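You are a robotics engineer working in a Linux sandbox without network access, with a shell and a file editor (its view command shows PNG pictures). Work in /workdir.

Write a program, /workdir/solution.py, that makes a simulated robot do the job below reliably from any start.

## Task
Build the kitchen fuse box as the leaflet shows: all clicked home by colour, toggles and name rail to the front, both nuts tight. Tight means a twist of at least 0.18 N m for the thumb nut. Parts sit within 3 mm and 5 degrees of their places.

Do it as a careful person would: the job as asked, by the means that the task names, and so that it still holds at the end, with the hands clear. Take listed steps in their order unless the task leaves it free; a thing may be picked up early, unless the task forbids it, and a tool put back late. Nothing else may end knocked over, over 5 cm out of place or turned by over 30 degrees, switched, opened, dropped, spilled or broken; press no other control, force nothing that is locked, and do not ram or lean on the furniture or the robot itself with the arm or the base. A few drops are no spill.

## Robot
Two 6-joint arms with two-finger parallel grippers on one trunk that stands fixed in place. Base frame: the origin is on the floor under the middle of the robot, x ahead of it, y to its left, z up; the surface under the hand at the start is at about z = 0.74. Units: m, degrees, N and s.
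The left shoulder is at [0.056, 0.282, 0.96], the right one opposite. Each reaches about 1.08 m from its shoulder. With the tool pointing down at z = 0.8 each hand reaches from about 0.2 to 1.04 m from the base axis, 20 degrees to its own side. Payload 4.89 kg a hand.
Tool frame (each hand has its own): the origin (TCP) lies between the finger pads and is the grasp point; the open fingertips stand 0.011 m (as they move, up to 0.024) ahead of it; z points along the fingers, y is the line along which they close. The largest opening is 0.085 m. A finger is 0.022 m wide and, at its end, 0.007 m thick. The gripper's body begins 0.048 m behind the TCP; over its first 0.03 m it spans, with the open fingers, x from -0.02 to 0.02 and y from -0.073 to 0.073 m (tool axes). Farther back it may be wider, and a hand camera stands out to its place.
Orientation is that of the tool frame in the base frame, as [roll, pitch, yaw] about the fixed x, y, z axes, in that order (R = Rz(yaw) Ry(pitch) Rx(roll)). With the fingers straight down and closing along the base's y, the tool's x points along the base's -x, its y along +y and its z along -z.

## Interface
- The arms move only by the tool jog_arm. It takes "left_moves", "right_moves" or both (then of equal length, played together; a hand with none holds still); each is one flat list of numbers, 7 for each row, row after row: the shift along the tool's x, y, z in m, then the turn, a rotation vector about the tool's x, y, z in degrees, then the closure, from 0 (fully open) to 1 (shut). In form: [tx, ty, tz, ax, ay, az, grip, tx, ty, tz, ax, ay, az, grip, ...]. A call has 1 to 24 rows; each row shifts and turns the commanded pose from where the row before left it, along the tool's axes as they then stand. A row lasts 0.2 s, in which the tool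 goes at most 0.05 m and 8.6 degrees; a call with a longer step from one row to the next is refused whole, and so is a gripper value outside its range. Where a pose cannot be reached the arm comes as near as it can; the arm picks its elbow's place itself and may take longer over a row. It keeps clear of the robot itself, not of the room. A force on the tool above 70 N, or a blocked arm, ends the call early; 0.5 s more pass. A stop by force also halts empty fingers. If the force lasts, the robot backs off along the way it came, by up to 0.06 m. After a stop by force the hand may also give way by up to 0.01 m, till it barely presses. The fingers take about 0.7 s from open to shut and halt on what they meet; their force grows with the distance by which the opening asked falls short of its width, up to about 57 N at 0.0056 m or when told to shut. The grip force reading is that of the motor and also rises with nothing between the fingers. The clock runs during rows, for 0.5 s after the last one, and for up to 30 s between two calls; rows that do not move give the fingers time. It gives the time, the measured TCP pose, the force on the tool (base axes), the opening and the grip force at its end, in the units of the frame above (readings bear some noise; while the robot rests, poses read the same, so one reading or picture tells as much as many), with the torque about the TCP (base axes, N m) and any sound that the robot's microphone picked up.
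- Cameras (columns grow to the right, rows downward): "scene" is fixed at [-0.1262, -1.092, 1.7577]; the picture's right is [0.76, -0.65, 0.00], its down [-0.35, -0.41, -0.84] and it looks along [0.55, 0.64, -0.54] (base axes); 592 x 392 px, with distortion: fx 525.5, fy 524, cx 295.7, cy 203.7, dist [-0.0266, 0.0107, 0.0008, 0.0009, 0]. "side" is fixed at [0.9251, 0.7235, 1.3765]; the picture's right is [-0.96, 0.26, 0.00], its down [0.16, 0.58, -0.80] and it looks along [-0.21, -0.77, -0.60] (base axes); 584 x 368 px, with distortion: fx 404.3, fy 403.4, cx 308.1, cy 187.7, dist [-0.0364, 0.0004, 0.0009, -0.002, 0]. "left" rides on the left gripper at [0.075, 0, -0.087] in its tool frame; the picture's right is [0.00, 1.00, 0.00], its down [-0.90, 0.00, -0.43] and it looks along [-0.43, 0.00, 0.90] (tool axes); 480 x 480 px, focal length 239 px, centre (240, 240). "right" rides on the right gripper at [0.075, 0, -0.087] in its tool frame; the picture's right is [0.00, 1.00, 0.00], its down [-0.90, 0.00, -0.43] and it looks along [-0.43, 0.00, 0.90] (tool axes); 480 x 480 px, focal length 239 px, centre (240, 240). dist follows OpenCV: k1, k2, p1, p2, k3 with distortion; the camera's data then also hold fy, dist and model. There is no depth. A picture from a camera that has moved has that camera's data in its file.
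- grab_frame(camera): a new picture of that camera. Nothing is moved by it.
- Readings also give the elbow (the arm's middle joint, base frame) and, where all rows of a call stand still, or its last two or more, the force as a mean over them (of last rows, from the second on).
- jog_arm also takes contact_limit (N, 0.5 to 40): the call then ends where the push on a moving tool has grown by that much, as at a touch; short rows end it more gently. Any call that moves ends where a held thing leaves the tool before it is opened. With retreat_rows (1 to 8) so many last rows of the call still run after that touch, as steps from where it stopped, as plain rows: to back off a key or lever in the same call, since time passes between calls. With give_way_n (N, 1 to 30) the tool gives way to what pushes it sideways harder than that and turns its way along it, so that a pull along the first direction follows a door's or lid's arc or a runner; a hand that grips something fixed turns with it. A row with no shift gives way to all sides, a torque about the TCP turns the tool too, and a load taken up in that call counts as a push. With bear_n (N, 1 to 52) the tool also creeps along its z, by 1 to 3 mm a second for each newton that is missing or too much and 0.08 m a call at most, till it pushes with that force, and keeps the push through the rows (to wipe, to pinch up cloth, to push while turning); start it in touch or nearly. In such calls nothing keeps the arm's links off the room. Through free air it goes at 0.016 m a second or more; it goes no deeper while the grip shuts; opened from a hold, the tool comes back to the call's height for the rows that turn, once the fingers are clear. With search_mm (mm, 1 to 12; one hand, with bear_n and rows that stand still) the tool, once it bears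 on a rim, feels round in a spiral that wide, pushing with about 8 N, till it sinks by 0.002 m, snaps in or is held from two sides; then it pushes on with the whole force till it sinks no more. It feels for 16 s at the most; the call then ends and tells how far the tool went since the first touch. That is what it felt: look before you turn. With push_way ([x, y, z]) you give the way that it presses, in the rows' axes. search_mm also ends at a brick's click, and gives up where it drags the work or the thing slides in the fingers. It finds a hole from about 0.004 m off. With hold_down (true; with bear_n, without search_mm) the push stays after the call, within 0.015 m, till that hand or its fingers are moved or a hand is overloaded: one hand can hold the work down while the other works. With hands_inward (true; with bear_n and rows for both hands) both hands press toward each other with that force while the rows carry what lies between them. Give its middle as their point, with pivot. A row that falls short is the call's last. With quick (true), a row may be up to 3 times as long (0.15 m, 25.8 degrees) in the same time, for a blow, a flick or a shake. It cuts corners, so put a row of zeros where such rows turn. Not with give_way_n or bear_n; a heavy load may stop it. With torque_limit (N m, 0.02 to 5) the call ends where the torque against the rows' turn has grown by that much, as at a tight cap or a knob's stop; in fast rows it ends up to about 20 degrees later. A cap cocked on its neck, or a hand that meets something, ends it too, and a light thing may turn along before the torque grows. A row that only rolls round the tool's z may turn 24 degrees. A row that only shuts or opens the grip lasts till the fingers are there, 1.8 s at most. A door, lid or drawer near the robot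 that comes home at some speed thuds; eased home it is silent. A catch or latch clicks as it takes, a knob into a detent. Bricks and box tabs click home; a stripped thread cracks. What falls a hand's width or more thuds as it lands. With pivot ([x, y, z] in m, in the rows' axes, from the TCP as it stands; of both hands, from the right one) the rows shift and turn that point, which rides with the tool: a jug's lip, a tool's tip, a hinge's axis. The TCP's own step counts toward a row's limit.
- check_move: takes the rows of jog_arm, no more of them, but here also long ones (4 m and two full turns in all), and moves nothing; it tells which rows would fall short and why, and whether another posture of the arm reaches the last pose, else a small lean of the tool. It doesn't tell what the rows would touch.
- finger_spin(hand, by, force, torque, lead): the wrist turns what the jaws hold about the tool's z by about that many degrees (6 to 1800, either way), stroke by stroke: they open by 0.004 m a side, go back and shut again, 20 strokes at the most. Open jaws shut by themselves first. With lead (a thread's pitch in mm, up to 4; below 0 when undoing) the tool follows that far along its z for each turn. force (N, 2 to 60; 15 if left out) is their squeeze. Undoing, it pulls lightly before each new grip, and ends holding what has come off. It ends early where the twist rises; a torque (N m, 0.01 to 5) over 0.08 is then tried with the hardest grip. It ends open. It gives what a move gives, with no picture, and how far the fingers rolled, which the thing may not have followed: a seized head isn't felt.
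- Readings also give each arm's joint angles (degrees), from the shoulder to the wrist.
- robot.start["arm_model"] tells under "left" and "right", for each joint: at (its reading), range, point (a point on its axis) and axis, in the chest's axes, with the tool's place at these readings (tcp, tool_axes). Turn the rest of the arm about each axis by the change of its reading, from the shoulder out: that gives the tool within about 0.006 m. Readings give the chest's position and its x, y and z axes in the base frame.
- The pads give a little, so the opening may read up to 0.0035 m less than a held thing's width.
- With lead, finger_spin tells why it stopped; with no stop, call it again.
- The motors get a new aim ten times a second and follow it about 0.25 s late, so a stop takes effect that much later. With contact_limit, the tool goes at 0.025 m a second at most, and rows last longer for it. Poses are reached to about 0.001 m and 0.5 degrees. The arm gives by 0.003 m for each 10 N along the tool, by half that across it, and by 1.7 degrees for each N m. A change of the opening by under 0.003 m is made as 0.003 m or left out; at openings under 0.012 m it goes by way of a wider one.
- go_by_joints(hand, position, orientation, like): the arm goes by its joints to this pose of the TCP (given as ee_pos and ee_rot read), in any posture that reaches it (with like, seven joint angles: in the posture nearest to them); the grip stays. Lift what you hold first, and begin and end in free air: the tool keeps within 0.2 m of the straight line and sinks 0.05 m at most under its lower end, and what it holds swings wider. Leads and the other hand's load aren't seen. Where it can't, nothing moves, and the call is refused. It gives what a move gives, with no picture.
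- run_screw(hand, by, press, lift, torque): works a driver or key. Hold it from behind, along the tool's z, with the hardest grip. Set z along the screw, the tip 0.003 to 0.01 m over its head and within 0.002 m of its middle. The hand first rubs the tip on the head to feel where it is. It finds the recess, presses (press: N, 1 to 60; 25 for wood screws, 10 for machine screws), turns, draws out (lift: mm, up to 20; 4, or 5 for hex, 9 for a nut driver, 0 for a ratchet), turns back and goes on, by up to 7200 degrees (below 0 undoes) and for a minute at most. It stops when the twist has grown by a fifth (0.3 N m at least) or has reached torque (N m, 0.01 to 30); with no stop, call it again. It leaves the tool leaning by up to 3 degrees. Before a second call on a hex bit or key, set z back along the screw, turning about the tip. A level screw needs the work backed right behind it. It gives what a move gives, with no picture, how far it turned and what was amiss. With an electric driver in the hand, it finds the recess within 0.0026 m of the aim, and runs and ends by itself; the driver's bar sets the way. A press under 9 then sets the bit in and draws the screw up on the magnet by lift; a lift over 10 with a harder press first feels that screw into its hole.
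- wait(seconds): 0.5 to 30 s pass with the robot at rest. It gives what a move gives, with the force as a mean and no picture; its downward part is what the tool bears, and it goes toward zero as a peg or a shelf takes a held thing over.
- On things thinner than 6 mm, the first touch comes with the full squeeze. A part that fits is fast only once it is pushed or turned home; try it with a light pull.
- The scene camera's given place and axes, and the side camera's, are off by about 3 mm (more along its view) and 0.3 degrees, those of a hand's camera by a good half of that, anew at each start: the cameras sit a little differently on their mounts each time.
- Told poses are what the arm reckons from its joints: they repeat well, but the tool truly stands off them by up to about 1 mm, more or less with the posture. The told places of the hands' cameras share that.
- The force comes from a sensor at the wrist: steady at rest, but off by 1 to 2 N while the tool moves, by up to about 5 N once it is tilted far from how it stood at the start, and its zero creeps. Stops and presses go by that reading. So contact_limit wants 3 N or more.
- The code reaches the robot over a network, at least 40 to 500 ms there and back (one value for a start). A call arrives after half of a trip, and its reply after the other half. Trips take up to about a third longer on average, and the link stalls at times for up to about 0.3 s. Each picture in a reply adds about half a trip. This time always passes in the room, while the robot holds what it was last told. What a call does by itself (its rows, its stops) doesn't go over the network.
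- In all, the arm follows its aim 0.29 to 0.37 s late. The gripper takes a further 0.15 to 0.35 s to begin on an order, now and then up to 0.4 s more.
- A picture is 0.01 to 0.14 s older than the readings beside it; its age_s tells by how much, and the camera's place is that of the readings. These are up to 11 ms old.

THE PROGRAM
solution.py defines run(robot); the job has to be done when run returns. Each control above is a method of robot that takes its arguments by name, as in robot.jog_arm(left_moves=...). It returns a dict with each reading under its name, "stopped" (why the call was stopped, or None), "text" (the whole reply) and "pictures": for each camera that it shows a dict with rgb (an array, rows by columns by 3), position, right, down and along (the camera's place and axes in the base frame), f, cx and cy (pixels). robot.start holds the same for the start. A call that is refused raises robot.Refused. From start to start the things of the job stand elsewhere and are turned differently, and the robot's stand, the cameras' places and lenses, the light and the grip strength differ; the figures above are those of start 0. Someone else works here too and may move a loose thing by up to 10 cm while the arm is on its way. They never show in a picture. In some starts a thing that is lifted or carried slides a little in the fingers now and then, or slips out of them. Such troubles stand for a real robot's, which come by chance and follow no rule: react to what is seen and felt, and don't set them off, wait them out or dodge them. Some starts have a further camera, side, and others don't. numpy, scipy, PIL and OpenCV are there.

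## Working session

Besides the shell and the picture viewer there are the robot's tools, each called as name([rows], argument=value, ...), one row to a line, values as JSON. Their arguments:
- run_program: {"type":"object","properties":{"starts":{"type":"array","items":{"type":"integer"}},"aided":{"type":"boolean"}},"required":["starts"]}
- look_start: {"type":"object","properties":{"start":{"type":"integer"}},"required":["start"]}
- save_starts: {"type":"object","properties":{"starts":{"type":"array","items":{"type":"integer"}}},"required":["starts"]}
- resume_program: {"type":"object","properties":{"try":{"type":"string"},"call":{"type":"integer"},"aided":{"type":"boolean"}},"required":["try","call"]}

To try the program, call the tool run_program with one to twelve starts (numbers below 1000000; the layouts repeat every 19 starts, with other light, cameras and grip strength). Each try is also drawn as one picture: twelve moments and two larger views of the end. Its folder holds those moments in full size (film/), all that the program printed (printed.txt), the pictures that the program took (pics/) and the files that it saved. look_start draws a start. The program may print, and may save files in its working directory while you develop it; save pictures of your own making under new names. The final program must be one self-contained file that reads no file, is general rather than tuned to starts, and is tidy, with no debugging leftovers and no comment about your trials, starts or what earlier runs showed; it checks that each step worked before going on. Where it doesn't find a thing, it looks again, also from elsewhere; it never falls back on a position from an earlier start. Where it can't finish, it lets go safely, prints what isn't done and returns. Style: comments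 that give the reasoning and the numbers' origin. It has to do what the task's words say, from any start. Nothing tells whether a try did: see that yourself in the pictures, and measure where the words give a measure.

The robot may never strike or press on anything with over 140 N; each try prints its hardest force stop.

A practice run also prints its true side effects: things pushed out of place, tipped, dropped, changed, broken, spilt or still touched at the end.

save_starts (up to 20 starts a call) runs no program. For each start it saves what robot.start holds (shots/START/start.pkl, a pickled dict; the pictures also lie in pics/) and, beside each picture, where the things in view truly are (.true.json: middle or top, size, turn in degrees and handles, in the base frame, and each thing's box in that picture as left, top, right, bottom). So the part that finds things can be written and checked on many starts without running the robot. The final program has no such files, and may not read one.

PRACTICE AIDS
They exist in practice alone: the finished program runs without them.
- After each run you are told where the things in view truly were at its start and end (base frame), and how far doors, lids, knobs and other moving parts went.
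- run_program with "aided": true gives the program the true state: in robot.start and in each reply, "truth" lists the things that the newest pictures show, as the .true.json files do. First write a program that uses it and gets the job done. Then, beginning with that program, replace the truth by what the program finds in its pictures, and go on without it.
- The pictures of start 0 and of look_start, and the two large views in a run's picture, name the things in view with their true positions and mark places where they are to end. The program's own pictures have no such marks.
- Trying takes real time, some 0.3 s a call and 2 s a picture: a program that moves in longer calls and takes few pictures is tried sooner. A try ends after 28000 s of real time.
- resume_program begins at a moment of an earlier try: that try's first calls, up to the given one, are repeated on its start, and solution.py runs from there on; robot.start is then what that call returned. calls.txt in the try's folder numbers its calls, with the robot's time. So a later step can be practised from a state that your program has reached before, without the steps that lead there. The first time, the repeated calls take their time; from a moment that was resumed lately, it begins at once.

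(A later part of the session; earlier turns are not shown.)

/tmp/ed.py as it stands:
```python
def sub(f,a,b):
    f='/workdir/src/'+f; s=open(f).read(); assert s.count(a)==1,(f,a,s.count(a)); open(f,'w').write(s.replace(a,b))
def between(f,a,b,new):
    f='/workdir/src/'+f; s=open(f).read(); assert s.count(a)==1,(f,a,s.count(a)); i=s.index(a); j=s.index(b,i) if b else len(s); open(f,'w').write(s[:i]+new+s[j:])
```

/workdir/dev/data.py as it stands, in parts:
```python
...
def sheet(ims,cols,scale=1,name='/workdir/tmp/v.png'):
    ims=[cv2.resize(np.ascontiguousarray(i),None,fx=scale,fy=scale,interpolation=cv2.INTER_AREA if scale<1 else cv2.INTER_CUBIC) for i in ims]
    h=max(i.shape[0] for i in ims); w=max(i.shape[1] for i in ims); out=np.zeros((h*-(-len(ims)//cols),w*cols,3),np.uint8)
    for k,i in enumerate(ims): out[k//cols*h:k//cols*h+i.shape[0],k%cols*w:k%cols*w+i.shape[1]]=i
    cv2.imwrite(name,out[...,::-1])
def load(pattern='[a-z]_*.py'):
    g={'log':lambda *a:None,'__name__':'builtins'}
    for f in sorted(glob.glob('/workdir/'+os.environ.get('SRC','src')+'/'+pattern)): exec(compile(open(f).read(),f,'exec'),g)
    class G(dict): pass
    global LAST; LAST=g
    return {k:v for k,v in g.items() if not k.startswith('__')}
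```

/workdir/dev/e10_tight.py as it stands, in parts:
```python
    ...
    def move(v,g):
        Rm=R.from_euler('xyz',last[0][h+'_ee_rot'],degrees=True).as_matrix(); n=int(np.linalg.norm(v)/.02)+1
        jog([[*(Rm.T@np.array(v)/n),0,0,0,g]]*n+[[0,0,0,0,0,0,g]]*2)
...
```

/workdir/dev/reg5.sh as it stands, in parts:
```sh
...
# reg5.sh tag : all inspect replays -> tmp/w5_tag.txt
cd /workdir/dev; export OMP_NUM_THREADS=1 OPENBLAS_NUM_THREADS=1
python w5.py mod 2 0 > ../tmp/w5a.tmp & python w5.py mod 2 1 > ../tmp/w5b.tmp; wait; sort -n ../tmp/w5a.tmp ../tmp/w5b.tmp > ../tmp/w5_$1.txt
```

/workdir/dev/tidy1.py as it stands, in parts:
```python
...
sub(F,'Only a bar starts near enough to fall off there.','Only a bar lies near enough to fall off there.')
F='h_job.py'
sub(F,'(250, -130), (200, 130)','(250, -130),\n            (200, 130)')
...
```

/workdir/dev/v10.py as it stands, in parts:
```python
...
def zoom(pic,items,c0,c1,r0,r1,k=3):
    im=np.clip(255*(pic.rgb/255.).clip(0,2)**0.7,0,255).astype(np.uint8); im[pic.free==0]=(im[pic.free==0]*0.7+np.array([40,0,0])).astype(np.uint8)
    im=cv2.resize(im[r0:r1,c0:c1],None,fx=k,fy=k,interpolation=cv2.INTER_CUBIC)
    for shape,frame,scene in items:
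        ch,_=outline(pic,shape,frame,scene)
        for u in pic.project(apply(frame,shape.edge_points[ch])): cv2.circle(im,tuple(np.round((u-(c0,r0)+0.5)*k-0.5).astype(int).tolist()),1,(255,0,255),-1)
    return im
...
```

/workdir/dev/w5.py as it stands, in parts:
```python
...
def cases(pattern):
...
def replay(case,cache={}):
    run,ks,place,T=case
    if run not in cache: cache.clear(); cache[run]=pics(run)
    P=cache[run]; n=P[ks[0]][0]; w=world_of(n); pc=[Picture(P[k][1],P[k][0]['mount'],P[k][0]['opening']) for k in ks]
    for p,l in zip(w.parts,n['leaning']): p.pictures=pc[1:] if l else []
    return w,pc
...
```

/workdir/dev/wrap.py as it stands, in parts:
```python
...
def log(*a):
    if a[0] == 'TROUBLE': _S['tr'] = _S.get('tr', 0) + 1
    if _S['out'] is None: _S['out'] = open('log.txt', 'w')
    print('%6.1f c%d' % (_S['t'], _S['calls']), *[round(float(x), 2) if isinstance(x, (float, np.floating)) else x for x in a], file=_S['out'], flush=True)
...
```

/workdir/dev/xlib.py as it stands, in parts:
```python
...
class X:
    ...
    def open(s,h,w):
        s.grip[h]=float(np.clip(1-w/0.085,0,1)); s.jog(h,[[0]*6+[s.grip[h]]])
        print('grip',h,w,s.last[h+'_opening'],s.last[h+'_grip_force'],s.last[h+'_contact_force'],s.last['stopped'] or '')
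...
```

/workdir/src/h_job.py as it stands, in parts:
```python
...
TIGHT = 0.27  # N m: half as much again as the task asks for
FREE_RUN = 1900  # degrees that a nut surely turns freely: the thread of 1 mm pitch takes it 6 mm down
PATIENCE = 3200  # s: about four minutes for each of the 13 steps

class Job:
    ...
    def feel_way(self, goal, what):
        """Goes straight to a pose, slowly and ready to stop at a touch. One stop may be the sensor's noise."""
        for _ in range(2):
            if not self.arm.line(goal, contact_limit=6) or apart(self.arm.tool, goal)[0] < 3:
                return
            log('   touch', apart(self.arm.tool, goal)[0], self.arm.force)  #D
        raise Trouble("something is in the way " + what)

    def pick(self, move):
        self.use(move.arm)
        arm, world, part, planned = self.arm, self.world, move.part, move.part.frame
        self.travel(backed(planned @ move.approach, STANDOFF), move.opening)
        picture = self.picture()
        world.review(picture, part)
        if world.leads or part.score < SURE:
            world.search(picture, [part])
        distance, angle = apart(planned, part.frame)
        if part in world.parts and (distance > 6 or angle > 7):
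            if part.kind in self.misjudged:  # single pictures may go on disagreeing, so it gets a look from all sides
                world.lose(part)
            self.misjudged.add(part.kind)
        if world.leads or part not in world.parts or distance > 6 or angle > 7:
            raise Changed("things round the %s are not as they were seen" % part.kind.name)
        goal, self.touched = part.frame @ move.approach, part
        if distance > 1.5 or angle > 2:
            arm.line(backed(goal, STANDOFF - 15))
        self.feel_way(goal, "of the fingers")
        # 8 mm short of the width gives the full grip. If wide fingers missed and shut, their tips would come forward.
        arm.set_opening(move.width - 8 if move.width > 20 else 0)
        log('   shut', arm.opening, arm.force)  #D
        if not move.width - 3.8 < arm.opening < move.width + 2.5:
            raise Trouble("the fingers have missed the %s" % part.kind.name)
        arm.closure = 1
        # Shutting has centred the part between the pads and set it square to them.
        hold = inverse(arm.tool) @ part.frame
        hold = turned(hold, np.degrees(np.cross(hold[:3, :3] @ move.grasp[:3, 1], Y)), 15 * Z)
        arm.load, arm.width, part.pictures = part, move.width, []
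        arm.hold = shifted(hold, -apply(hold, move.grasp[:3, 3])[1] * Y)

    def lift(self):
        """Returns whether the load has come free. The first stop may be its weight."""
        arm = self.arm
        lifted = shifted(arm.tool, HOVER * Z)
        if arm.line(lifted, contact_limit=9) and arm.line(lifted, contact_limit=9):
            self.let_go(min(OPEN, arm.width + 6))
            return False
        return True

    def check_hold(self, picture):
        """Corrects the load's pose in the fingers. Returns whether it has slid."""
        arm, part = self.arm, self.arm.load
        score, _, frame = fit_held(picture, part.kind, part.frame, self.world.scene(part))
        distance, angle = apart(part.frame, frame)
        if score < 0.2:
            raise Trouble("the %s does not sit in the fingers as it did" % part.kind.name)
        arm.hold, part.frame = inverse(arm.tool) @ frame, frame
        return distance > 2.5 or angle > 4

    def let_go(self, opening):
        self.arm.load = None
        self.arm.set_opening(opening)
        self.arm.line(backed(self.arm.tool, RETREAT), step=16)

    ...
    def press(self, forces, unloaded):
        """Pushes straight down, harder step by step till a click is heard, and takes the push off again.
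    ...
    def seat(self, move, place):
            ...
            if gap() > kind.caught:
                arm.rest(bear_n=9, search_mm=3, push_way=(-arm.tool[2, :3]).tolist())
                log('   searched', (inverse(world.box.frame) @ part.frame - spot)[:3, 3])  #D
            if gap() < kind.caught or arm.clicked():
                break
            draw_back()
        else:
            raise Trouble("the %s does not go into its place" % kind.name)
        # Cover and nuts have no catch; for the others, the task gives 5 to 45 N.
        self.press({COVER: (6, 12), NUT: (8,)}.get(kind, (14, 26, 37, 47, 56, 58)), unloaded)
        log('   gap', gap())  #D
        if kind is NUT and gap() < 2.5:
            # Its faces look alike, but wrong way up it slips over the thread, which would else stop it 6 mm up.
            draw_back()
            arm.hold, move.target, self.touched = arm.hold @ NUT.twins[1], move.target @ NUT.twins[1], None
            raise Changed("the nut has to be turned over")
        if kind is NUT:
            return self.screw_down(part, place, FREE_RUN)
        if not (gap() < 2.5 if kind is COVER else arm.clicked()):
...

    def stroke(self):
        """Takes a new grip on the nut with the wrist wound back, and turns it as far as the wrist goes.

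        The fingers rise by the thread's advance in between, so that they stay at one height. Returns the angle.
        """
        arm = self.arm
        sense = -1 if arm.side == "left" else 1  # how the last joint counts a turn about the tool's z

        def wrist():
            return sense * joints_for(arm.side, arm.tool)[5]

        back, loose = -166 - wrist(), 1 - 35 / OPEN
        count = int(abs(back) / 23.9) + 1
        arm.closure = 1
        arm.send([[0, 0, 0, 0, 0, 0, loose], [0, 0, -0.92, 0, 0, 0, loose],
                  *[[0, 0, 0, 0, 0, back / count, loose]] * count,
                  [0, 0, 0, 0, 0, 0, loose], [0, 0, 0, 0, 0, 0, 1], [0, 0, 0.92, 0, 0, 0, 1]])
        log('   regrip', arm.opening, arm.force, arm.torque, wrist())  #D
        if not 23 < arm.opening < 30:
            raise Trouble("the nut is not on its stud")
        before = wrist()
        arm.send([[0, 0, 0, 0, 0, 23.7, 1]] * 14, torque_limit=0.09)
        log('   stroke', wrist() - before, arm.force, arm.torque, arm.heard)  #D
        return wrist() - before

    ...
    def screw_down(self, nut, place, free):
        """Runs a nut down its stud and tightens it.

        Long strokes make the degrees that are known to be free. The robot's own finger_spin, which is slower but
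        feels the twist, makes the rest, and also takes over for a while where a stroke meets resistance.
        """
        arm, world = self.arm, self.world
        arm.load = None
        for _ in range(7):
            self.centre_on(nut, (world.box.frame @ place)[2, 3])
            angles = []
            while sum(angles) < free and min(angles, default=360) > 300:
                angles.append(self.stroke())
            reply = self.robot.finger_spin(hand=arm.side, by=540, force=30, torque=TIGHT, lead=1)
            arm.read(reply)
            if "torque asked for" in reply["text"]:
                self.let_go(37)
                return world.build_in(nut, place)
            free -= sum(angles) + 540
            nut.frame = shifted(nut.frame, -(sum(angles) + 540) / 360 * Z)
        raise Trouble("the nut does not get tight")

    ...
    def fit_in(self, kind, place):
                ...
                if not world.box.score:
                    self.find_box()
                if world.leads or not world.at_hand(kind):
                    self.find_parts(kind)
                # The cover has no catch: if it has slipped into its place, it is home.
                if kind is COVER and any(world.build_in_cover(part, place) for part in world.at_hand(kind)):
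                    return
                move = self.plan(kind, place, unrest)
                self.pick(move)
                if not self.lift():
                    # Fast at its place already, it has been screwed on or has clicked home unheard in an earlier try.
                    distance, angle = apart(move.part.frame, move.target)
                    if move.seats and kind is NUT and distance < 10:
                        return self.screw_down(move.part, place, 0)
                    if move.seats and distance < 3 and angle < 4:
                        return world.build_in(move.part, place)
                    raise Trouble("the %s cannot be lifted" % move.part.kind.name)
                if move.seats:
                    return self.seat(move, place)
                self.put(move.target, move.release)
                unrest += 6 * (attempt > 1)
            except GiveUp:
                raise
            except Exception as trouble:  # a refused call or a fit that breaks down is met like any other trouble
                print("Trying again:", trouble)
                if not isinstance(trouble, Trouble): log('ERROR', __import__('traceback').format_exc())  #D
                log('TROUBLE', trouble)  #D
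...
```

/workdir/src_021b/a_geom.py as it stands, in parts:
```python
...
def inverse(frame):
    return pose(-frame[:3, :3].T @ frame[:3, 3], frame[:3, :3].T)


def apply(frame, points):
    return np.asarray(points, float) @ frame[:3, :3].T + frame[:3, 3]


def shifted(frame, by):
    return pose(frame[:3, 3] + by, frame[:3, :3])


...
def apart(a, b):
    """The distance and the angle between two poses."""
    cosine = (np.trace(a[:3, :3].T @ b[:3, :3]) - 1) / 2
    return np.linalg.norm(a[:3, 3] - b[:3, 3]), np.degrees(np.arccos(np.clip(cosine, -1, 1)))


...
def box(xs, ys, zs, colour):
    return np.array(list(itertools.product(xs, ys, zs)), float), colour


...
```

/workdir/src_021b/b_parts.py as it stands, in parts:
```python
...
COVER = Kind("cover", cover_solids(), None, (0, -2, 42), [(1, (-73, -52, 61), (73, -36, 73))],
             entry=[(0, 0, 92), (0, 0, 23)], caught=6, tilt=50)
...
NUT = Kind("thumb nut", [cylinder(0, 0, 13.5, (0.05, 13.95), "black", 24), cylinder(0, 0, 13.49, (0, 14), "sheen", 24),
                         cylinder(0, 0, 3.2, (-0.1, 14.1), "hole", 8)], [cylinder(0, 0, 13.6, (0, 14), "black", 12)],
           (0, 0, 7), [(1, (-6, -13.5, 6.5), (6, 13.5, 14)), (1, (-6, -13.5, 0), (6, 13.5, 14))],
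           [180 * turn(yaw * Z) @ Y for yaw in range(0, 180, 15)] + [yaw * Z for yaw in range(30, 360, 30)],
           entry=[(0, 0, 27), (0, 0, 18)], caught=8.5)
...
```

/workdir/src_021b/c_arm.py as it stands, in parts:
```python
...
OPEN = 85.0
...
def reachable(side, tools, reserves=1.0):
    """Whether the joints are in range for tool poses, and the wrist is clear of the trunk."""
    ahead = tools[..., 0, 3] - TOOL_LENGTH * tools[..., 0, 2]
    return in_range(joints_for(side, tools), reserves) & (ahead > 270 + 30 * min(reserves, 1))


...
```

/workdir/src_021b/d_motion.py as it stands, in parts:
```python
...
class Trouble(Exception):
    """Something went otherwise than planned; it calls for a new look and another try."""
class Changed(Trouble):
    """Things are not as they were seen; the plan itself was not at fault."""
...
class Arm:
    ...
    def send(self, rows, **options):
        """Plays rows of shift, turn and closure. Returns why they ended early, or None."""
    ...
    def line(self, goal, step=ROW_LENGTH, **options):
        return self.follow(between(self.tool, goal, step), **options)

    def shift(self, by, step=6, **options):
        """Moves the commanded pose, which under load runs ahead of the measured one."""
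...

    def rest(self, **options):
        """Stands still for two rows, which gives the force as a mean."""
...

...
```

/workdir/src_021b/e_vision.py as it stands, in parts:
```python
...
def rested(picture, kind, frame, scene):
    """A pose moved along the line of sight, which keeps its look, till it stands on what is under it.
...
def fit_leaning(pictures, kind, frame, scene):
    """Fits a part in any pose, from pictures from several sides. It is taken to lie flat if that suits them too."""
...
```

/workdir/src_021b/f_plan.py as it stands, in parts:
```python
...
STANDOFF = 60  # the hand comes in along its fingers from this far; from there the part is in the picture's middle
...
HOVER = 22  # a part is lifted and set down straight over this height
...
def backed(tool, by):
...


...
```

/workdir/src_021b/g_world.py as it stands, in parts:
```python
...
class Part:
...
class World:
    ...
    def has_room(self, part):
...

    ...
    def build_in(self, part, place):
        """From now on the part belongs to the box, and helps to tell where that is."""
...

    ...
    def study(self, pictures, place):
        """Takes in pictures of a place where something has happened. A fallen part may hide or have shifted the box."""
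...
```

```bash
cd /workdir/dev; cat > /tmp/ed2.py <<'E'
import sys; sys.path.insert(0,'/workdir/dev')
from ed import *
sub('h_job.py','FREE_RUN = 1900  #','FREE_RUN = 2000  #')
sub('h_job.py','while sum(angles) < free and min(angles, default=360) > 300:','while sum(angles) + STROKE < free and min(angles, default=STROKE) > STROKE - 30:')
sub('h_job.py','PATIENCE = ','''STROKE = 332  # degrees that the wrist turns from stop to stop, less some room
PUSHES = (14, 26, 37, 47, 56, 58)  # N: the task gives 5 to 45 for a push fit
PATIENCE = ''')
sub('h_job.py','back, loose = -166 - wrist(), 1 - 35 / OPEN','back, loose = -STROKE / 2 - wrist(), 1 - 35 / OPEN')
sub('h_job.py','arm.send([[0, 0, 0, 0, 0, 23.7, 1]] * 14, torque_limit=0.09)','arm.send([[0, 0, 0, 0, 0, STROKE / 14, 1]] * 14, torque_limit=0.09)')
sub('h_job.py','''        # Cover and nuts have no catch; for the others, the task gives 5 to 45 N.
        self.press({COVER: (6, 12), NUT: (8,)}.get(kind, (14, 26, 37, 47, 56, 58)), unloaded)
''','''        self.press({COVER: (6, 12), NUT: (8,)}.get(kind, PUSHES), unloaded)  # cover and nuts have no catch
''')
sub('h_job.py','''    def pick(self, move):
        self.use''','''    def pick(self, move):
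        """Takes hold of a part after a last look at it. Returns the force that the hand read while still empty."""
        self.use''')
sub('h_job.py','''        self.feel_way(goal, "of the fingers")
        # 8 mm''','''        self.feel_way(goal, "of the fingers")
        unloaded = arm.force
        # 8 mm''')
between('h_job.py','''        arm.hold = shifted(hold, -apply(hold''','''    def check_hold''','''        arm.hold = shifted(hold, -apply(hold, move.grasp[:3, 3])[1] * Y)
        return unloaded

    def is_fast(self, unloaded):
        """Tries the load with a light pull, as a long one could lift the box: 4 mm make 7 N, twice what a part weighs."""
        arm = self.arm
        arm.shift(4 * Z)
        arm.rest()
        pull = (unloaded - arm.force)[2]
        log('   pull', pull)  #D
        arm.shift(-4 * Z)
        return pull > 3.5

    def lift(self):
        """Raises the load off its ground. The first stop may be its weight."""
        arm, lifted = self.arm, shifted(self.arm.tool, HOVER * Z)
        if arm.line(lifted, contact_limit=9) and arm.line(lifted, contact_limit=9):
            name, arm.load = arm.load.kind.name, None
            raise Trouble("the %s cannot be lifted" % name)

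''')
between('h_job.py','''                self.pick(move)
''','''                if move.seats:
                    return self.seat''','''                unloaded = self.pick(move)
                # Fast at its place already, it has been screwed on or has clicked home unheard in an earlier try.
                there = np.less(apart(move.part.frame, move.target), (10, 360) if kind is NUT else (3, 4)).all()
                if move.seats and there and kind is not COVER and self.is_fast(unloaded):
                    return self.screw_down(move.part, place, 0) if kind is NUT else self.confirm(move, place, unloaded)
                self.lift()
                log('   weight', move.part.kind.name, self.arm.force - unloaded)  #D
''')
sub('h_job.py','''    def stroke(self):''','''    def confirm(self, move, place, unloaded):
        """Gives a part that is fast in its place the full push, in case it is only wedged there."""
        self.arm.heard = ""
        self.press(PUSHES, unloaded)
        self.let_go(move.release)
        self.world.build_in(move.part, place)

    def stroke(self):''')
E
python /tmp/ed2.py; cd ..; dev/final.sh tmp/f.py; python dev/lint.py tmp/f.py; awk 'length>120' tmp/f.py; dev/lg.sh 021_start321 0 900 "review|carry|press|regrip|box|held|stroke|found" | grep -B7 -A3 "fallen short" | cut -c1-220 | head -70
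```

```text
unused def run 2307
2316 lines; longest 122 ; over 140: 0 ; over 120: 1
        """Tries the load with a light pull, as a long one could lift the box: 4 mm make 7 N, twice what a part weighs."""
135 pic 15 right
140 contact [0.39 0.35 1.1] [-0.18 0.3 1.2]
143 gap 0.09
145 STEP earth bar
145 plan earth bar left put (0, 0) cost 148 tests 145/18575 room 4.5 5.0 zone 1 lean 5 0 w 70.0 85.0 80 tip [0 -2 5]
160 pic 16 left
161 REACH ['left hand out of reach, approached as far as the arm can: row 1 (row 1: joint 3 at its end (1 is at the shoulder); short by 0.014 m and 4.0 degrees)'] [9.89 8
161 TROUBLE the left hand has fallen short
170 pic 17 left
172 pic 18 left
178 pic 19 left
184 pic 20 left
184 inspect [-131.62 197.4] 4
184 plan earth bar left put (0, 0) cost 116 tests 13/17609 room 3.6 5.0 zone 1 lean 5 0 w 70.0 85.0 80 tip [0 -2 9]
198 pic 21 left
200 REACH ['left hand out of reach, approached as far as the arm can: row 1 (row 1: joint 3 at its end (1 is at the shoulder); short by 0.012 m and 3.0 degrees)'] [9.96 7
200 TROUBLE the left hand has fallen short
204 pic 22 left
206 pic 23 left
213 pic 24 left
218 pic 25 left
218 inspect [-132.09 195.8] 4
218 plan earth bar left put (0, 0) cost 121 tests 39/19953 room 4.5 5.0 zone 1 lean 6 0 w 70.0 85.0 80 tip [0 -2 5]
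234 pic 26 left
236 REACH ['left hand out of reach, approached as far as the arm can: row 1 (row 1: joint 3 at its end (1 is at the shoulder); short by 0.013 m and 4.0 degrees)'] [10.15 
236 TROUBLE the left hand has fallen short
241 pic 27 left
242 pic 28 left
249 pic 29 left
```

```bash
cd /workdir; python - <<'E'
import sys; sys.path.insert(0,'dev')
from ed import *
sub('h_job.py','"""Tries the load with a light pull, as a long one could lift the box: 4 mm make 7 N, twice what a part weighs."""','"""Tries the load with a short pull, as a long one could lift the box; 4 mm make 7 N, far over its weight."""')
E
grep -h "REACH" runs/021_start321/log.txt runs/0{13,14,15,16,20}_*/log.txt | sed -E 's/ +/ /g; s/out of reach, approached as far as the arm can//' | cut -c1-260; dev/lg.sh 021_start321 145 420 "carry|press|regrip|box|held|stroke|pic " | cut -c1-150 | head -40; sed -n 1,72p src/c_arm.py
```

```text
 161.9 c65 REACH ['left hand : row 1 (row 1: joint 3 at its end (1 is at the shoulder); short by 0.014 m and 4.0 degrees)'] [ 9.89 81.41 2.89 88.19 90.43 10.67]
 200.3 c80 REACH ['left hand : row 1 (row 1: joint 3 at its end (1 is at the shoulder); short by 0.012 m and 3.0 degrees)'] [ 9.96 79.82 6.23 89.43 90.42 -169.56]
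 236.5 c95 REACH ['left hand : row 1 (row 1: joint 3 at its end (1 is at the shoulder); short by 0.013 m and 4.0 degrees)'] [ 10.15 81.75 2.43 88.24 91.16 -169.48]
 416.9 c173 REACH ['right hand : row 2 (row 2: joint 3 at its end (1 is at the shoulder); short by 0.0 m and 0.0 degrees)'] [ 12.68 83.24 0. 82.15 90.78 -77.6 ]
 118.7 c45 REACH ['right hand : row 5 (row 5: joint 3 at its end (1 is at the shoulder); short by 0.015 m and 0.0 degrees)'] [ 23.76 76.24 3.37 75.55 88.07 114.09]
145 STEP earth bar
145 plan earth bar left put (0, 0) cost 148 tests 145/18575 room 4.5 5.0 zone 1 lean 5 0 w 70.0 85.0 80 tip [0 -2 5]
160 review earth bar 0.65 1.0 [2.5 -0.7 -0.7] [0.07 5.0 -0.0]
161 REACH ['left hand out of reach, approached as far as the arm can: row 1 (row 1: joint 3 at its end (1 is at the shoulder); short by 0.014 m and 4.
161 TROUBLE the left hand has fallen short
184 inspect [-131.62 197.4] 4
184 review cover 0.82 0.9 [-3.53 2.74 0.3] [0.23 0.04 0.1]
184 review thumb nut 0.49 0.7 [-5.8 0.83 0] [0 -0.01 0]
184 review thumb nut 0.53 0.7 [-7.03 1.09 0] [0.01 0 0]
184 found earth bar 0.8 [-132.63 194.35 6.7] up [0 1 -0.0]
184 plan earth bar left put (0, 0) cost 116 tests 13/17609 room 3.6 5.0 zone 1 lean 5 0 w 70.0 85.0 80 tip [0 -2 9]
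198 review earth bar 0.67 1.0 [0.8 -0.5 -0.6] [-0.13 4.5 0.0]
200 REACH ['left hand out of reach, approached as far as the arm can: row 1 (row 1: joint 3 at its end (1 is at the shoulder); short by 0.012 m and 3.
200 TROUBLE the left hand has fallen short
218 inspect [-132.09 195.8] 4
218 review cover 0.84 0.9 [-3.54 2.59 0.3] [0.2 0.03 0.2]
218 review thumb nut 0.51 0.7 [-5.67 0.69 0.0] [0.0 -0.01 0]
218 review thumb nut 0.55 0.7 [-6.75 0.88 0] [0.01 0.02 0]
218 found earth bar 0.8 [-132.08 194.27 7.6] up [-0.01 0.9 -0.1]
218 plan earth bar left put (0, 0) cost 121 tests 39/19953 room 4.5 5.0 zone 1 lean 6 0 w 70.0 85.0 80 tip [0 -2 5]
234 review earth bar 0.67 1.0 [1.22 0.0 -1.6] [-0.87 6.0 -0.0]
236 REACH ['left hand out of reach, approached as far as the arm can: row 1 (row 1: joint 3 at its end (1 is at the shoulder); short by 0.013 m and 4.
236 TROUBLE the left hand has fallen short
255 inspect [-132.16 196.0] 4
255 review cover 0.86 0.9 [-3.47 2.3 0.2] [0.2 0.06 0.2]
255 review thumb nut 0.50 0.7 [-5.53 0.5 0.0] [0 -0.01 0]
255 review thumb nut 0.57 0.7 [-6.66 0.63 0] [0.01 0.01 0]
255 found earth bar 0.7 [-132.28 193.97 6.9] up [0 1 0]
255 plan earth bar left put (0, 0) cost 132 tests 44/15442 room 5.7 5.9 zone 1 lean 10 10 w 70.0 85.0 80 tip [0 0.85 1.0]
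271 review earth bar 0.66 1.0 [0.9 -0.29 0.0] [0.01 0.0 -0.0]
276 shut 69.9 [0.8 -0.83 0.5]
290 put [0.0 -0.03 1.0] [0.4 0 2.1]
293 plan earth bar left put (0, 0) cost 103 tests 9/573 room 2.1 3.5 zone 1 lean 60 30 w 70.0 85.0 80 tip [0 4.61 8.9]
296 review busbar 0.65 0.9 [-5.0 -6.4 -0.0] [-0.06 0 -0.5]
296 review thumb nut 0.70 1.0 [-4.6 -2.6 -0.1] [-0.0 -0.01 0]
296 review thumb nut 0.69 1.0 [-3.8 -2.5 -0.0] [0.0 -0.03 0]
296 review earth bar 0.58 1.0 [-0.65 1.7 -0.0] [-0.01 0 0.2]
303 shut 69.9 [0.54 0.01 0.8]
313 put [1.1 -0.38 0.3] [1.2 0.1 0.7]
315 plan earth bar left seat (0, 0) cost 39 tests 14/3240 room 6.0 3.1 zone 0 lean 0 0 w 14.0 30 24 tip [0 0 9]


# ---------------------------------------------------------------------------------------------------- the arms
# Link lengths are those of robot.start["arm_model"]. The left arm is the mirror image of the right one.

SHOULDER = np.array([60.0, -420.0, 960.0])
UPPER_ARM, FOREARM, SIDE_STEP, WRIST_LINK, TOOL_LENGTH = 425.0, 392.0, 134.0, 100.0, 242.1
# The joints' ranges, narrowed to keep the arm off the other one (first joint) and the hand off the forearm (fifth),
# and a reserve for corrections. The elbow's is large because near full stretch a millimetre takes several degrees.
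JOINT_LOW, JOINT_HIGH = np.array([-100, -60, 4, -60, 15, -174]), np.array([62, 108, 160, 250, 143, 174])
RESERVE = np.array([2, 2, 9, 3, 3, 4])
OPEN = 85.0
DOWN = turn(180 * Y)  # fingers down, camera toward the robot
# The camera in the tool's frame; its axes are the picture's right, the picture's down and the way it looks.
CAMERA = pose((75, 0, -87), Rotation.from_matrix([[0, -0.9023, -0.4311], [1, 0, 0], [0, -0.4311, 0.9023]]).as_matrix())


def mirror(side):
    return np.array([1.0, 1.0 if side == "right" else -1.0, 1.0])


def dot(a, b):
    return np.einsum("...i,...i", a, b)


def joints_for(side, tools):
    """The joint angles for one or many tool poses, elbow up; where the arm is too short, those at full stretch."""
    x, z, place = (tools[..., :3, k] * mirror(side) for k in (0, 2, 3))
    wrist = place - TOOL_LENGTH * z - SHOULDER
    radius = np.maximum(np.hypot(wrist[..., 0], wrist[..., 1]), SIDE_STEP)
    swing = np.arctan2(wrist[..., 1], wrist[..., 0]) - np.arcsin(SIDE_STEP / radius)
    outward = np.stack([np.cos(swing), np.sin(swing), 0 * swing], -1)
    across = np.cross(Z, outward)
    link = unit(np.cross(z, across))
    far, high = dot(wrist - WRIST_LINK * link, outward), (wrist - WRIST_LINK * link)[..., 2]
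    cosine = (far ** 2 + high ** 2 - UPPER_ARM ** 2 - FOREARM ** 2) / (2 * UPPER_ARM * FOREARM)
    elbow = np.arccos(np.clip(cosine, -1, 1))
    lift = np.arctan2(far, high) - np.arctan2(FOREARM * np.sin(elbow), UPPER_ARM + FOREARM * np.cos(elbow))
    nod = lift + elbow + np.arctan2(link[..., 2], dot(link, outward))
    roll = np.arctan2(dot(np.cross(x, link), z), -dot(link, x))
    return np.degrees(np.stack([swing, lift, elbow, nod, np.arccos(np.clip(dot(z, across), -1, 1)), roll], -1))


def in_range(joints, reserves=1.0):
    return ((joints >= JOINT_LOW + reserves * RESERVE) & (joints <= JOINT_HIGH - reserves * RESERVE)).all(-1)


def reachable(side, tools, reserves=1.0):
    """Whether the joints are in range for tool poses, and the wrist is clear of the trunk."""
    ahead = tools[..., 0, 3] - TOOL_LENGTH * tools[..., 0, 2]
    return in_range(joints_for(side, tools), reserves) & (ahead > 270 + 30 * min(reserves, 1))


def posture(side, joints):
    """For joint angles: the tool's pose, and balls (centre, radius) that cover the arm's links."""
    swing, lift, elbow, nod, lean, roll = np.radians(joints)
    outward = np.array([np.cos(swing), np.sin(swing), 0])
    across = np.array([-outward[1], outward[0], 0])
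    knee = SHOULDER + UPPER_ARM * (np.sin(lift) * outward + np.cos(lift) * Z)
    first = knee + FOREARM * (np.sin(lift + elbow) * outward + np.cos(lift + elbow) * Z)
    rise = nod - lift - elbow
    link = np.cos(rise) * outward + np.sin(rise) * Z
    z = np.cos(lean) * across + np.sin(lean) * (np.sin(rise) * outward - np.cos(rise) * Z)
    x = -np.cos(roll) * link - np.sin(roll) * np.cross(z, link)
    second = first + SIDE_STEP * across + WRIST_LINK * link
    rods = [(SHOULDER + 138 * across, knee + 138 * across, 62, 7), (knee, knee + 138 * across, 62, 3),
            (knee, first + 0.03 * (first - knee), 61, 14), (first, first + 127 * across, 42, 7),
            (second - 112 * link, second + 10 * link, 42, 7), (second - 20 * z, second + 70 * z, 44, 6)]
    balls = np.vstack([np.c_[np.linspace(a, b, count) * mirror(side), np.full(count, r)] for a, b, r, count in rods])
    x, z = x * mirror(side), z * mirror(side)
    return pose((second + TOOL_LENGTH * z * mirror(side)) * mirror(side), np.stack([x, np.cross(z, x), z], 1)), balls
```

```bash
cd /workdir; sed -n 1,196p src/f_plan.py
```

```text
# ---------------------------------------------------------------------------------------------------- planning
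# A part is moved by a grasp that suits both where it lies and where it is to go. Costs are in rough points: a
# grasp from straight above on a broad face costs about 10, a lean of 45 degrees 18 more, a change of hands 30.

STANDOFF = 60  # the hand comes in along its fingers from this far; from there the part is in the picture's middle
RETREAT = 30  # and goes back at least this far when it has let go
HOVER = 22  # a part is lifted and set down straight over this height
OFF_CENTRE = (0, -4, 4, -8, 8, -14, 14, -21, 21)  # where along a face the pads, 22 wide and 37.5 long, may be set


class Grasps:
    """The ways to pinch a kind of part: tool poses in the part's frame, with width, cost and number of the zone."""

    def __init__(self, kind):
        self.kind, self.by_tilt, tools, facts = kind, {}, [], []
        for zone, (axis, low, high) in enumerate(kind.zones):
            size, middle, y = np.subtract(high, low), np.add(low, high) / 2, np.eye(3)[axis]
            width, counts = size[axis], np.where(y, 1, np.ceil(size / 1.5))
            ticks = [((np.arange(n) + 0.5) / n - 0.5) * s for n, s in zip(counts, size)]
            cells = np.array(list(itertools.product(*ticks)))
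            for angle in range(0, 360, 10):
                z = turn(angle * y) @ np.roll(y, 1)
                x, reach = np.cross(y, z), np.abs(z) @ size / 2
                depths = np.arange(3, min(2 * reach, 33) + 0.1, 1.5)
                sides, tips = (a.reshape(-1, 1) for a in np.meshgrid(OFF_CENTRE, depths - reach))
                covered = (np.abs(cells @ x - sides) < 11) & (cells @ z < tips) & (cells @ z > tips - 37.5)
                area = covered.mean(1) * size.prod() / width
                # Weight and push turn a part in the fingers the more, the farther from the pads' patch they act.
                lever = middle + covered @ cells / np.maximum(covered.sum(1, keepdims=True), 1) - kind.centre
                cost = 2500 / np.maximum(area, 1) + 0.7 * np.abs(lever @ x) + 0.15 * np.abs(lever @ z)
                cost += 0.2 * np.abs(sides[:, 0])
                ends = middle + sides * x + tips * z
                corners = np.array([a * x + b * y for a in (-11, 0, 11) for b in (-width / 2 - 3, width / 2 + 3)])
                free = kind.bulk.distance((ends[:, None] + corners).reshape(-1, 3)).reshape(len(ends), -1).min(1) > 1.4
                for i in np.flatnonzero(free & (area >= 60)):
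                    tools += [pose(ends[i] - reach_of_tips(width) * z, np.stack([s * x, s * y, z], 1)) for s in (1, -1)]
                    facts += [(width, cost[i], zone)] * 2
        copies = [pose(rotation=turn(yaw * Z)) for yaw in range(0, 180 if kind.round else 1, 30)]
        self.tools = np.concatenate([copy @ np.array(tools) for copy in copies])
        self.widths, self.costs, self.zones = np.array(facts * len(copies)).T

    def skewed(self, frame, yaw, tilt):
        """The grasps, turned about the fingertips: round the vertical, and so that one finger stands higher."""
        tools, reach = frame @ self.tools, reach_of_tips(self.widths)[:, None]
        tips = tools[:, :3, 3] + reach * tools[:, :3, 2]
        tools[:, :3, :3] = turn(yaw * Z) @ tools[:, :3, :3] @ turn(tilt * X)
        tools[:, :3, 3] = tips - reach * tools[:, :3, 2]
        return inverse(frame) @ tools

    def costs_at(self, frame):
        """What each grasp's lean costs when the part lies in a pose; inf where the hand would meet the ground."""
        up = tuple(frame[2, :3].round(3))
        if up not in self.by_tilt:
            upward, lowest = np.array([*up, 0]) @ self.tools, np.empty(len(self.tools))
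            for width in np.unique(self.widths):
                points, same = hand_points(round(width)), self.widths == width
                lowest[same] = (upward[same, :3] @ points[ConvexHull(points).vertices].T).min(1) + upward[same, 3]
            leans = np.degrees(np.arccos(np.clip(-upward[:, 2], -1, 1)))
            free = (lowest > (self.kind.bulk.corners @ up).min() + 1.3) & (leans < 82)
            self.by_tilt[up] = np.where(free, 0.3 * leans + 0.02 * np.maximum(leans - 30, 0) ** 2, np.inf)
        return self.by_tilt[up]

    def righting_costs(self, frames, uprights, site):
        """For each of some poses in front of the board, about what it costs to bring the part into any upright one."""
        costs = self.costs + self.costs_at(frames[0]) + self.costs_at(uprights[0])
        usable = np.argsort(costs)[:400]
        tools = [np.array(poses)[:, None] @ self.tools[usable] for poses in (frames, uprights)]
        reached = [reachable(side, tools[0], 1.5) & reachable(side, tools[1], 1.5).any(0) for side in ("left", "right")]
        # A hand whose body, 130 mm behind the TCP, leans over toward the box may well lack room there.
        cramped = (inverse(site) @ tools[0] @ (0, 0, -130, 1))[..., 1] > -160
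        return np.where(np.any(reached, 0), costs[usable] + 40 * cramped, np.inf).min(1)


grasps_of = functools.lru_cache(maxsize=None)(Grasps)


def lean_of(tools):
    return np.degrees(np.arccos(np.clip(-tools[..., 2, 2], -1, 1)))


def backed(tool, by):
    return shifted(tool, -by * tool[:3, 2])


def hand_room(side, kind, frame, grasp, width, obstacles, offsets, margins, retreat):
    """The least room round the hand as it takes or leaves a part, and the opening to do that with.

    Shut, the hand moves by the offsets. Open by one of the margins, it moves back along its fingers by the retreat.
    """
    tool, room = frame @ grasp, 6.0
    for stop in [tool, *(shifted(tool, by) for by in offsets), backed(tool, retreat / 2), backed(tool, retreat)]:
        joints = joints_for(side, stop)
        if not in_range(joints, 0.8):
            return 0, None
        room = min(room, room_at(obstacles, *posture(side, joints), hand_points(round(width)), 6))
        if room < 1.3:
            return 0, None
    best = (0, None)
    for margin in margins:
        opening = min(OPEN, round(width + margin))
        points = hand_points(opening)
        # The part's own edges are tested against the hand too: a corner could hide between the hand's points.
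        own = min(kind.bulk.distance(apply(grasp, points)).min(),
                  hand_shape(opening).distance(apply(inverse(grasp), kind.bulk.edge_points)).min())
        others = [obstacles.clearance(apply(backed(tool, by), points), enough=6) for by in range(0, retreat + 1, 10)]
        open_room = min(room, 2 * own, *others)
        if open_room > best[0] + 0.5:
            best = (open_room, opening)
        if open_room >= room:
            break
    return best if best[0] >= 1.3 else (0, None)


@functools.lru_cache(maxsize=None)
def hand_shape(opening):
    return Shape(hand_solids(opening) + CAMERA_BODY, spacing=50)


@dataclasses.dataclass
class Move:
    arm: Arm
    part: "Part"
    approach: np.ndarray  # the tool's pose in the part's frame before the fingers shut
    grasp: np.ndarray  # and after
    width: float
    target: np.ndarray  # the part's pose at the end
    opening: float  # of the fingers before they take the part
    release: float  # and after they have let go
    seats: bool  # whether the target is the part's place in the box
    cost: float


# Where no hand can come square to a part, it comes askew, and the shutting fingers turn the part.
SKEWS = sorted(itertools.product((0, -10, 10, -20, 20, -32, 32, -45, 45), (0, -10, 10, -20, 20)),
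               key=lambda skew: abs(skew[0]) + 1.5 * abs(skew[1]))[1:]


def best_move(arms, busy, part, targets, obstacles, box, unrest, skew):
    """The cheapest move of a part to one of the targets, each a pose and its cost; None if there is none.

    box: its pose, if the targets are the part's place in it. unrest: how much chance is mixed into the costs, so
    that a failed try is not simply repeated.
    """
    kind, grasps, seats, entry = part.kind, grasps_of(part.kind), box is not None, [HOVER * Z]
    if seats:
        entry = np.vstack([np.linspace(*kind.entry[:2], 6), kind.entry[2:]]) @ box[:3, :3].T

    def postures(side, tools):
        return joints_for(side, tools), reachable(side, tools)

    chance = np.random.default_rng(unrest)
    costs = grasps.costs + grasps.costs_at(part.frame) + unrest * chance.random(len(grasps.costs))
    # Askew, the pads meet a part at places that lie apart; more than 26 mm would take those off the pads.
    approaches = grasps.skewed(part.frame, *skew)
    costs[grasps.widths * np.sin(np.radians(np.hypot(skew[0], 3 * skew[1]).clip(0, 90))) > 26] = np.inf
    if seats:
        # The push that clicks a part home should come along the fingers; a nut needs the tool on its axis. A bar
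        # has to be felt into its sharp-edged holder, which is worth setting it upright first.
        leans, most = lean_of(grasps.tools), 11 if kind in BARS and part.frame[2, 2] < 0.9 else 31
        fitting = (leans < 1) & (np.abs(grasps.tools[:, :2, 3]).max(1) < 0.1) if kind.round else leans < most
        costs = np.where(fitting & (grasps.zones == 0), costs + 2 * leans, np.inf)
    options = []
    for a, arm in enumerate(arms):
        usable = np.flatnonzero(costs < np.inf)
        first, reached = postures(arm.side, part.frame @ approaches[usable])
        usable, first = usable[reached], first[reached]
        for t, (target, extra) in enumerate(targets):
            at_target = grasps.costs_at(target) + extra + unrest * chance.random()
            both_ends = at_target[usable] < np.inf
            chosen, start = usable[both_ends], first[both_ends]
            last, reached = postures(arm.side, target @ grasps.tools[chosen])
            total = (costs[chosen] + at_target[chosen] + (0 if arm is busy else 30)
                     + 0.03 * effort(arm, start) + 0.04 * np.abs(last - start).max(1))
            options.append(np.c_[total, np.full(len(chosen), a), np.full(len(chosen), t), chosen][reached])
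    options = np.vstack(options or [np.empty((0, 4))])
    best, best_cost, taking, tests = None, np.inf, {}, 0
    for cost, a, t, i in options[np.argsort(options[:, 0])]:
        if cost >= best_cost or tests > (2500 if best is None else 150):
            break
        arm, target = arms[int(a)], targets[int(t)][0]
        approach, grasp, width = approaches[int(i)], grasps.tools[int(i)], grasps.widths[int(i)]
        if (a, i) not in taking:
            taking[a, i] = hand_room(arm.side, kind, part.frame, approach, width, obstacles, (HOVER / 2 * Z, HOVER * Z),
                                     (16, 9, 26, 38) if any(skew) else (16, 9), STANDOFF)
            tests += 1
        if taking[a, i][0]:
            leaving = hand_room(arm.side, kind, target, grasp, width, obstacles, entry, (10, 5), RETREAT)
            tests += 1
            cost += 30 / taking[a, i][0] + 30 / max(leaving[0], 1e-9) - 10
            if leaving[0] and cost < best_cost:
                best = Move(arm, part, approach, grasp, width, target, taking[a, i][1], leaving[1], seats, cost)
                best_cost = cost
                best.facts = str(skew) + ' cost %.0f tests %d/%d room %.1f %.1f zone %d' % (cost, tests, len(options), taking[a, i][0], leaving[0], grasps.zones[int(i)])  #D
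    return best
```

```bash
cd /workdir; python - <<'E'
import sys; sys.path.insert(0,'dev')
from ed import *
between('h_job.py','''        if world.leads or part not in world.parts or distance > 6''','''        if distance > 1.5 or angle > 2:''','''        goal = part.frame @ move.approach
        in_reach = reachable(arm.side, np.array([goal, backed(goal, STANDOFF - 15)]), 0).all()
        if world.leads or part not in world.parts or distance > 6 or angle > 7 or not in_reach:
            raise Changed("things round the %s are not as they were seen" % part.kind.name)
        self.touched = part
''')
E
cat dev/w5.py | head -60; cat dev/r6.py; grep -E "^79 " tmp/w5_h75.txt tmp/w5_c13.txt; sed -n '393,523p' src/e_vision.py
```

```text
# replay the inspects of runs: w5.py list | w5.py i,j,k | w5.py mod m r
from ov import *
import re
data.LAST["log"]=lambda *a:None
def cases(pattern):
    out=[]
    for d in sorted(glob.glob('/workdir/runs/'+pattern)):
        run=os.path.basename(d); N={n['pic']:n for n in notes(run)}; ks=[]; seen=[]
        for l in open(d+'/log.txt'):
            m=re.search(r' pic (\d+)',l)
            if m: ks.append(int(m[1]))
            m=re.search(r'inspect \[ *(\S+) +(\S+) *\] (\d)',l)
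            if m:
                k=ks[-int(m[3]):]; n=N[k[0]]; w=world_of(n); place=apply(w.site,(float(m[1]),float(m[2]),0))[:2]; T={}
                for j in k:
                    for t in N[j]['truth'] or []:
                        kind=KIND.get(t['name']); c=np.array(t['centre'])*1000
                        if kind and w.missing()[kind] and np.abs(c[:2]-place).max()<150 and all(np.linalg.norm(apply(p.frame,kind.shape.middle)-c)>9 for p in w.at_hand(kind)) and not (t['tilt']<3 and np.linalg.norm(c[:2]-w.site[:2,3])<110 and c[2]>785): T[t['name'],tuple(c)]=(kind.name,c,t['tilt'])
                if T and not any(set(T)<=s for s in seen): seen.append(set(T)); out.append((run,k,place,list(T.values())))
    return out
def replay(case,cache={}):
    run,ks,place,T=case
    if run not in cache: cache.clear(); cache[run]=pics(run)
    P=cache[run]; n=P[ks[0]][0]; w=world_of(n); pc=[Picture(P[k][1],P[k][0]['mount'],P[k][0]['opening']) for k in ks]
    for p,l in zip(w.parts,n['leaning']): p.pictures=pc[1:] if l else []
    return w,pc
if __name__=='__main__':
    if sys.argv[1]=='list':
        C=[c for p in sys.argv[2:] for c in cases(p)]; pickle.dump(C,open('../tmp/cases.pkl','wb')); print(len(C)); sys.exit()
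    C=pickle.load(open('../tmp/cases.pkl','rb'))
    for i in (range(int(sys.argv[3]),len(C),int(sys.argv[2])) if sys.argv[1]=='mod' else eval('['+sys.argv[1]+']')):
        w,pc=replay(C[i]); run,ks,place,T=C[i]; t0=time.time(); old=list(w.parts)
        (w.study if hasattr(w,'study') else lambda pc,place:(w.review(pc[0]),w.search_closely(pc,place)))(pc,place)
        new=[p for p in w.parts if p not in old]; o=''
        for name,c,tilt in T:
            m=[p for p in new if p.kind.name==name and np.linalg.norm(apply(p.frame,p.kind.shape.middle)-c)<40]
            if not m: o+=f' {name}({tilt}) MISSED'; continue
            p=m[0]; new.remove(p); d=np.linalg.norm(apply(p.frame,p.kind.shape.middle)-c); a=np.degrees(np.arccos(np.clip(p.frame[2,2],-1,1))); e=min(abs(a-tilt),abs(180-a-tilt) if p.kind is NUT else 999)
            o+=f" {name}({tilt}) {p.score:.2f} d{d:.0f} a{e:.0f}{' L'*bool(p.pictures)}{' BAD'*bool(d>4.5 or e>7)};"
        print(i,run[9:],ks[0],o,['EXTRA '+p.kind.name for p in new] or '',['LOST '+p.kind.name for p in old if p not in w.parts] or '','%.0fs'%(time.time()-t0),flush=True)
from w5 import *
def cs(run,ks,place): 
    P=pics(run); n=P[ks[0]][0]; w=world_of(n); pc=[Picture(P[k][1],P[k][0]['mount'],P[k][0]['opening']) for k in ks]
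    for p,l in zip(w.parts,n['leaning']): p.pictures=pc[1:] if l else []
    return w,pc,apply(w.site,(*place,0))[:2],n
if __name__=='__main__':
    ims=[]
    for run,ks,pl in [('020_start319',[55,56,57,58],(0,-226)),('020_start316',[72,73,74,75],(0,-225))]:
        w,pc,place,n=cs(run,ks,pl)
        c=true_of(n,BUSBAR,np.r_[place,750])
        for p in pc: ims.append(zoom(p,[],c,half=80,z=2))
    sheet(ims,4)
tmp/w5_h75.txt:79 312 58  blue breaker(7) 0.64 d0 a0 L;   54s
tmp/w5_c13.txt:79 312 58  blue breaker(7) MISSED   110s
def ground_under(points, scene):
    """The height of the highest thing under (or over) each point. Things that lean do not count: they overhang."""
    above = points.mean(0) + 1e4 * Z
    ways = unit(points - above)
    square = [(shape, frame) for shape, frame in scene if np.abs(frame[2, :3]).max() > 0.999]
    return above[2] + ways[:, 2] * trace(square, above, ways)[0]


def hangs(frame, scene):
    """Whether an upright busbar has something under its flange to hang by, as in its slotted rest."""
    return ground_under(apply(frame, BUSBAR.bulk.edge_points), scene).max() > MAT + 15


def bearing_points(kind, frame, scene):
    """The points, in a part's own frame, by which it may rest on something."""
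    points, upright = kind.bulk.edge_points, frame[2, 2] > 0.97
    if kind is BUSBAR and upright and hangs(frame, scene):
        return np.array(list(itertools.product(range(-60, 61, 20), range(-9, 13, 7), [8])))
    if kind is COVER:  # what is under it may reach up through its window and holes
        return points[points[:, 2] < 1]
    if kind in (SWITCH, *BREAKERS.values()) and upright:  # its feet may straddle the rail
        return points[np.abs(points[:, 1]) > 24]
    return points


def rested(picture, kind, frame, scene):
    """A pose moved along the line of sight, which keeps its look, till it stands on what is under it.

    The part's rim is left out, as it may seem to overlap a neighbour.
    """
    for _ in range(3):
        middle, points = apply(frame, kind.centre), apply(frame, bearing_points(kind, frame, scene))
        inward = (middle - points)[:, :2]
        points[:, :2] += inward * np.minimum(1, 3.5 / (np.linalg.norm(inward, axis=1, keepdims=True) + 1e-9))
        rise = np.clip(np.percentile(ground_under(points, scene) - points[:, 2], 98), -40, 90)
        frame = shifted(frame, (middle - picture.eye) * rise / (middle - picture.eye)[2])
    return frame


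def steady(kind, frame, scene):
    """Whether a part could stay in a flat pose: it tips unless there is ground round its centre."""
    if kind is BUSBAR and frame[2, 2] > 0.97:
        return hangs(frame, scene)
    ring = apply(frame, kind.centre) + 6 * np.array([X, Y, -X, -Y])
    return ground_under(ring, scene).min() > apply(frame, kind.bulk.corners)[:, 2].min() - 3


def lookalikes(kind, frame):
    """A pose, and those turned by half a turn that have the same outline but differ in a toggle, rail or strip."""
    middle, frames = apply(frame, kind.shape.middle), [frame]
    for axis in (frame[:3, 2], Z):
        other = turned(frame, 180 * axis, middle)
        if all(apart(known @ twin, other)[1] > 40 for known in frames for twin in kind.twins):
            frames.append(other)
    return frames


def best_of(sightings):
    return max(sightings, key=lambda sighting: sighting.score)


def levelled(kind, frame):
    """The nearest pose in which the part could lie on a level top."""
    ups = [twin[:3, :3].T @ rest[2, :3] for rest in kind.rests for twin in kind.twins]
    up = frame[:3, :3] @ max(ups, key=lambda up: up @ frame[2, :3])
    return turned(frame, np.degrees(np.arccos(min(1, up[2]))) * unit(np.cross(up, Z)), apply(frame, kind.centre))


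def lies_flat(kind, frame):
    return apart(frame, levelled(kind, frame))[1] < 1


def fit_lying(pictures, kind, frame, scene, reach=5):
    """Fits a part that lies flat and about as posed, either way round.

    One picture tells little about distance and tilt, so these are taken from what the part lies on.
    """
    def either_way(start):
        return [fitted(pictures, kind, other, scene, spread, reach)
                for other in lookalikes(kind, start) if other is start or lies_flat(kind, other)]

    spread = (8, 8, 0.3, 0.2, 0.2, 0.01 if kind.round and abs(frame[2, 2]) > 0.9 else 8)
    start = rested(pictures[0], kind, levelled(kind, frame), scene)
    result = best_of(either_way(start))
    if result.score < SURE:  # it may have locked on to the wrong one of two parallel edges
        again = rested(pictures[0], kind, fit(pictures, kind.shape, start, scene, spread, 2 * reach), scene)
        result = best_of([result] + either_way(again))
    return result


def may_lean(kind, frame, scene):
    """Whether a step or a neighbour is known within 5 mm of a part, for it to lean on."""
    points = apply(frame, kind.bulk.edge_points)
    points = points + 5 * unit((points - apply(frame, kind.centre)) * (1, 1, 0))
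    above = points.mean(0) + 1e4 * Z
    return np.ptp(trace(scene, above, unit(points - above))[0]) > 3


def overspill(picture, kind, frame, scene):
    """The share of a part's outline just beyond which its strong colours still show, as they do round a wrong pose."""
    shape = kind.shape
    chosen, _ = outline(picture, shape, frame, scene)
    strong = shape.colours[np.linalg.norm(tint(shape.colours)[:, 1:], axis=1) > 0.3]
    if len(chosen) < 12 or not len(strong):
        return 0.0
    pixels, normals, _ = picture.crossings(frame, shape.edge_points[chosen], shape.edge_ways[chosen])
    beside = np.vstack([pixels - 2.5 * normals, pixels + 2.5 * normals])
    _, colour, normal, owner = trace([(shape, frame)] + scene, picture.eye, picture.rays(beside))
    seen = picture.tints(beside)
    spilt = likeness(seen[:, None], tint(0.87 * strong)).max(1) > likeness(seen, tint(shaded(colour, normal))) + 0.25
    return np.sum(spilt[owner != 0]) / max(np.sum(owner != 0), 1)


def fit_leaning(pictures, kind, frame, scene):
    """Fits a part in any pose, from pictures from several sides. It is taken to lie flat if that suits them too."""
    def rescored(sighting):
        views = [nudged(picture, kind, sighting.frame, scene) for picture in pictures]
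        scores = [view.score * (1 - overspill(picture, kind, view.frame, scene))
                  for picture, view in zip(pictures, views)]
        return sighting._replace(score=np.average(scores, weights=[view.share + 1e-9 for view in views]))

    # A free fit may stray from a good flat pose, so that gets a chance of its own.
    flats = [fit_lying(pictures, kind, frame, scene, 7)] if lies_flat(kind, frame) else []
    for reach in (9, 5):
        frame = fit(pictures, kind.shape, frame, scene, (8, 8, 8, 8, 8, 8), reach)
    leaning = best_of(fitted(pictures, kind, other, scene, (3, 3, 3, 4, 4, 4), 3) for other in lookalikes(kind, frame))
    if best_of(flats + [leaning]).score < 0.28:
        return leaning
    flat, leaning = rescored(best_of(flats + [fit_lying(pictures, kind, leaning.frame, scene, 3)])), rescored(leaning)
    return flat if flat.score > (0.96 if may_lean(kind, leaning.frame, scene) else 0.75) * leaning.score else leaning
```

```bash
cd /workdir/dev; export OMP_NUM_THREADS=1 OPENBLAS_NUM_THREADS=1; cat > /tmp/c79.py <<'E'
import sys; sys.path.insert(0,'/workdir/dev')
from w5 import *
C=pickle.load(open('../tmp/cases.pkl','rb')); w,pc=replay(C[79]); run,ks,place,T=C[79]
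c=T[0][1]; print(T, apply(inverse(w.box.frame),c))
import p1
G=fit_leaning.__globals__; fl=G['fit_leaning']
def fl2(p,k,f,s):
    r=fl(p,k,f,s); d=np.linalg.norm(apply(r.frame,k.shape.middle)-c)
    if k.name=='blue breaker' and (d<8 or r.score>.45): print('fit %.2f d%.1f up'%(r.score,d),r.frame[2,:3].round(2),'rest',apart(r.frame,rested(p[0],k,r.frame,s))[0].round(1),'room',w.has_room(Part(k,r.frame,0)))
    return r
G['fit_leaning']=fl2
w.study(pc,place)
sheet([zoom(p,[],c,half=70,z=2) for p in pc],4)
E
python /tmp/c79.py 2>&1 | tail -20
```

```text
[('blue breaker', array([682.,  58., 818.]), 7)] [ -7.8 -23.9  66.7]
fit 0.40 d1.7 up [0. 0. 1.] rest 0.1 room True
```

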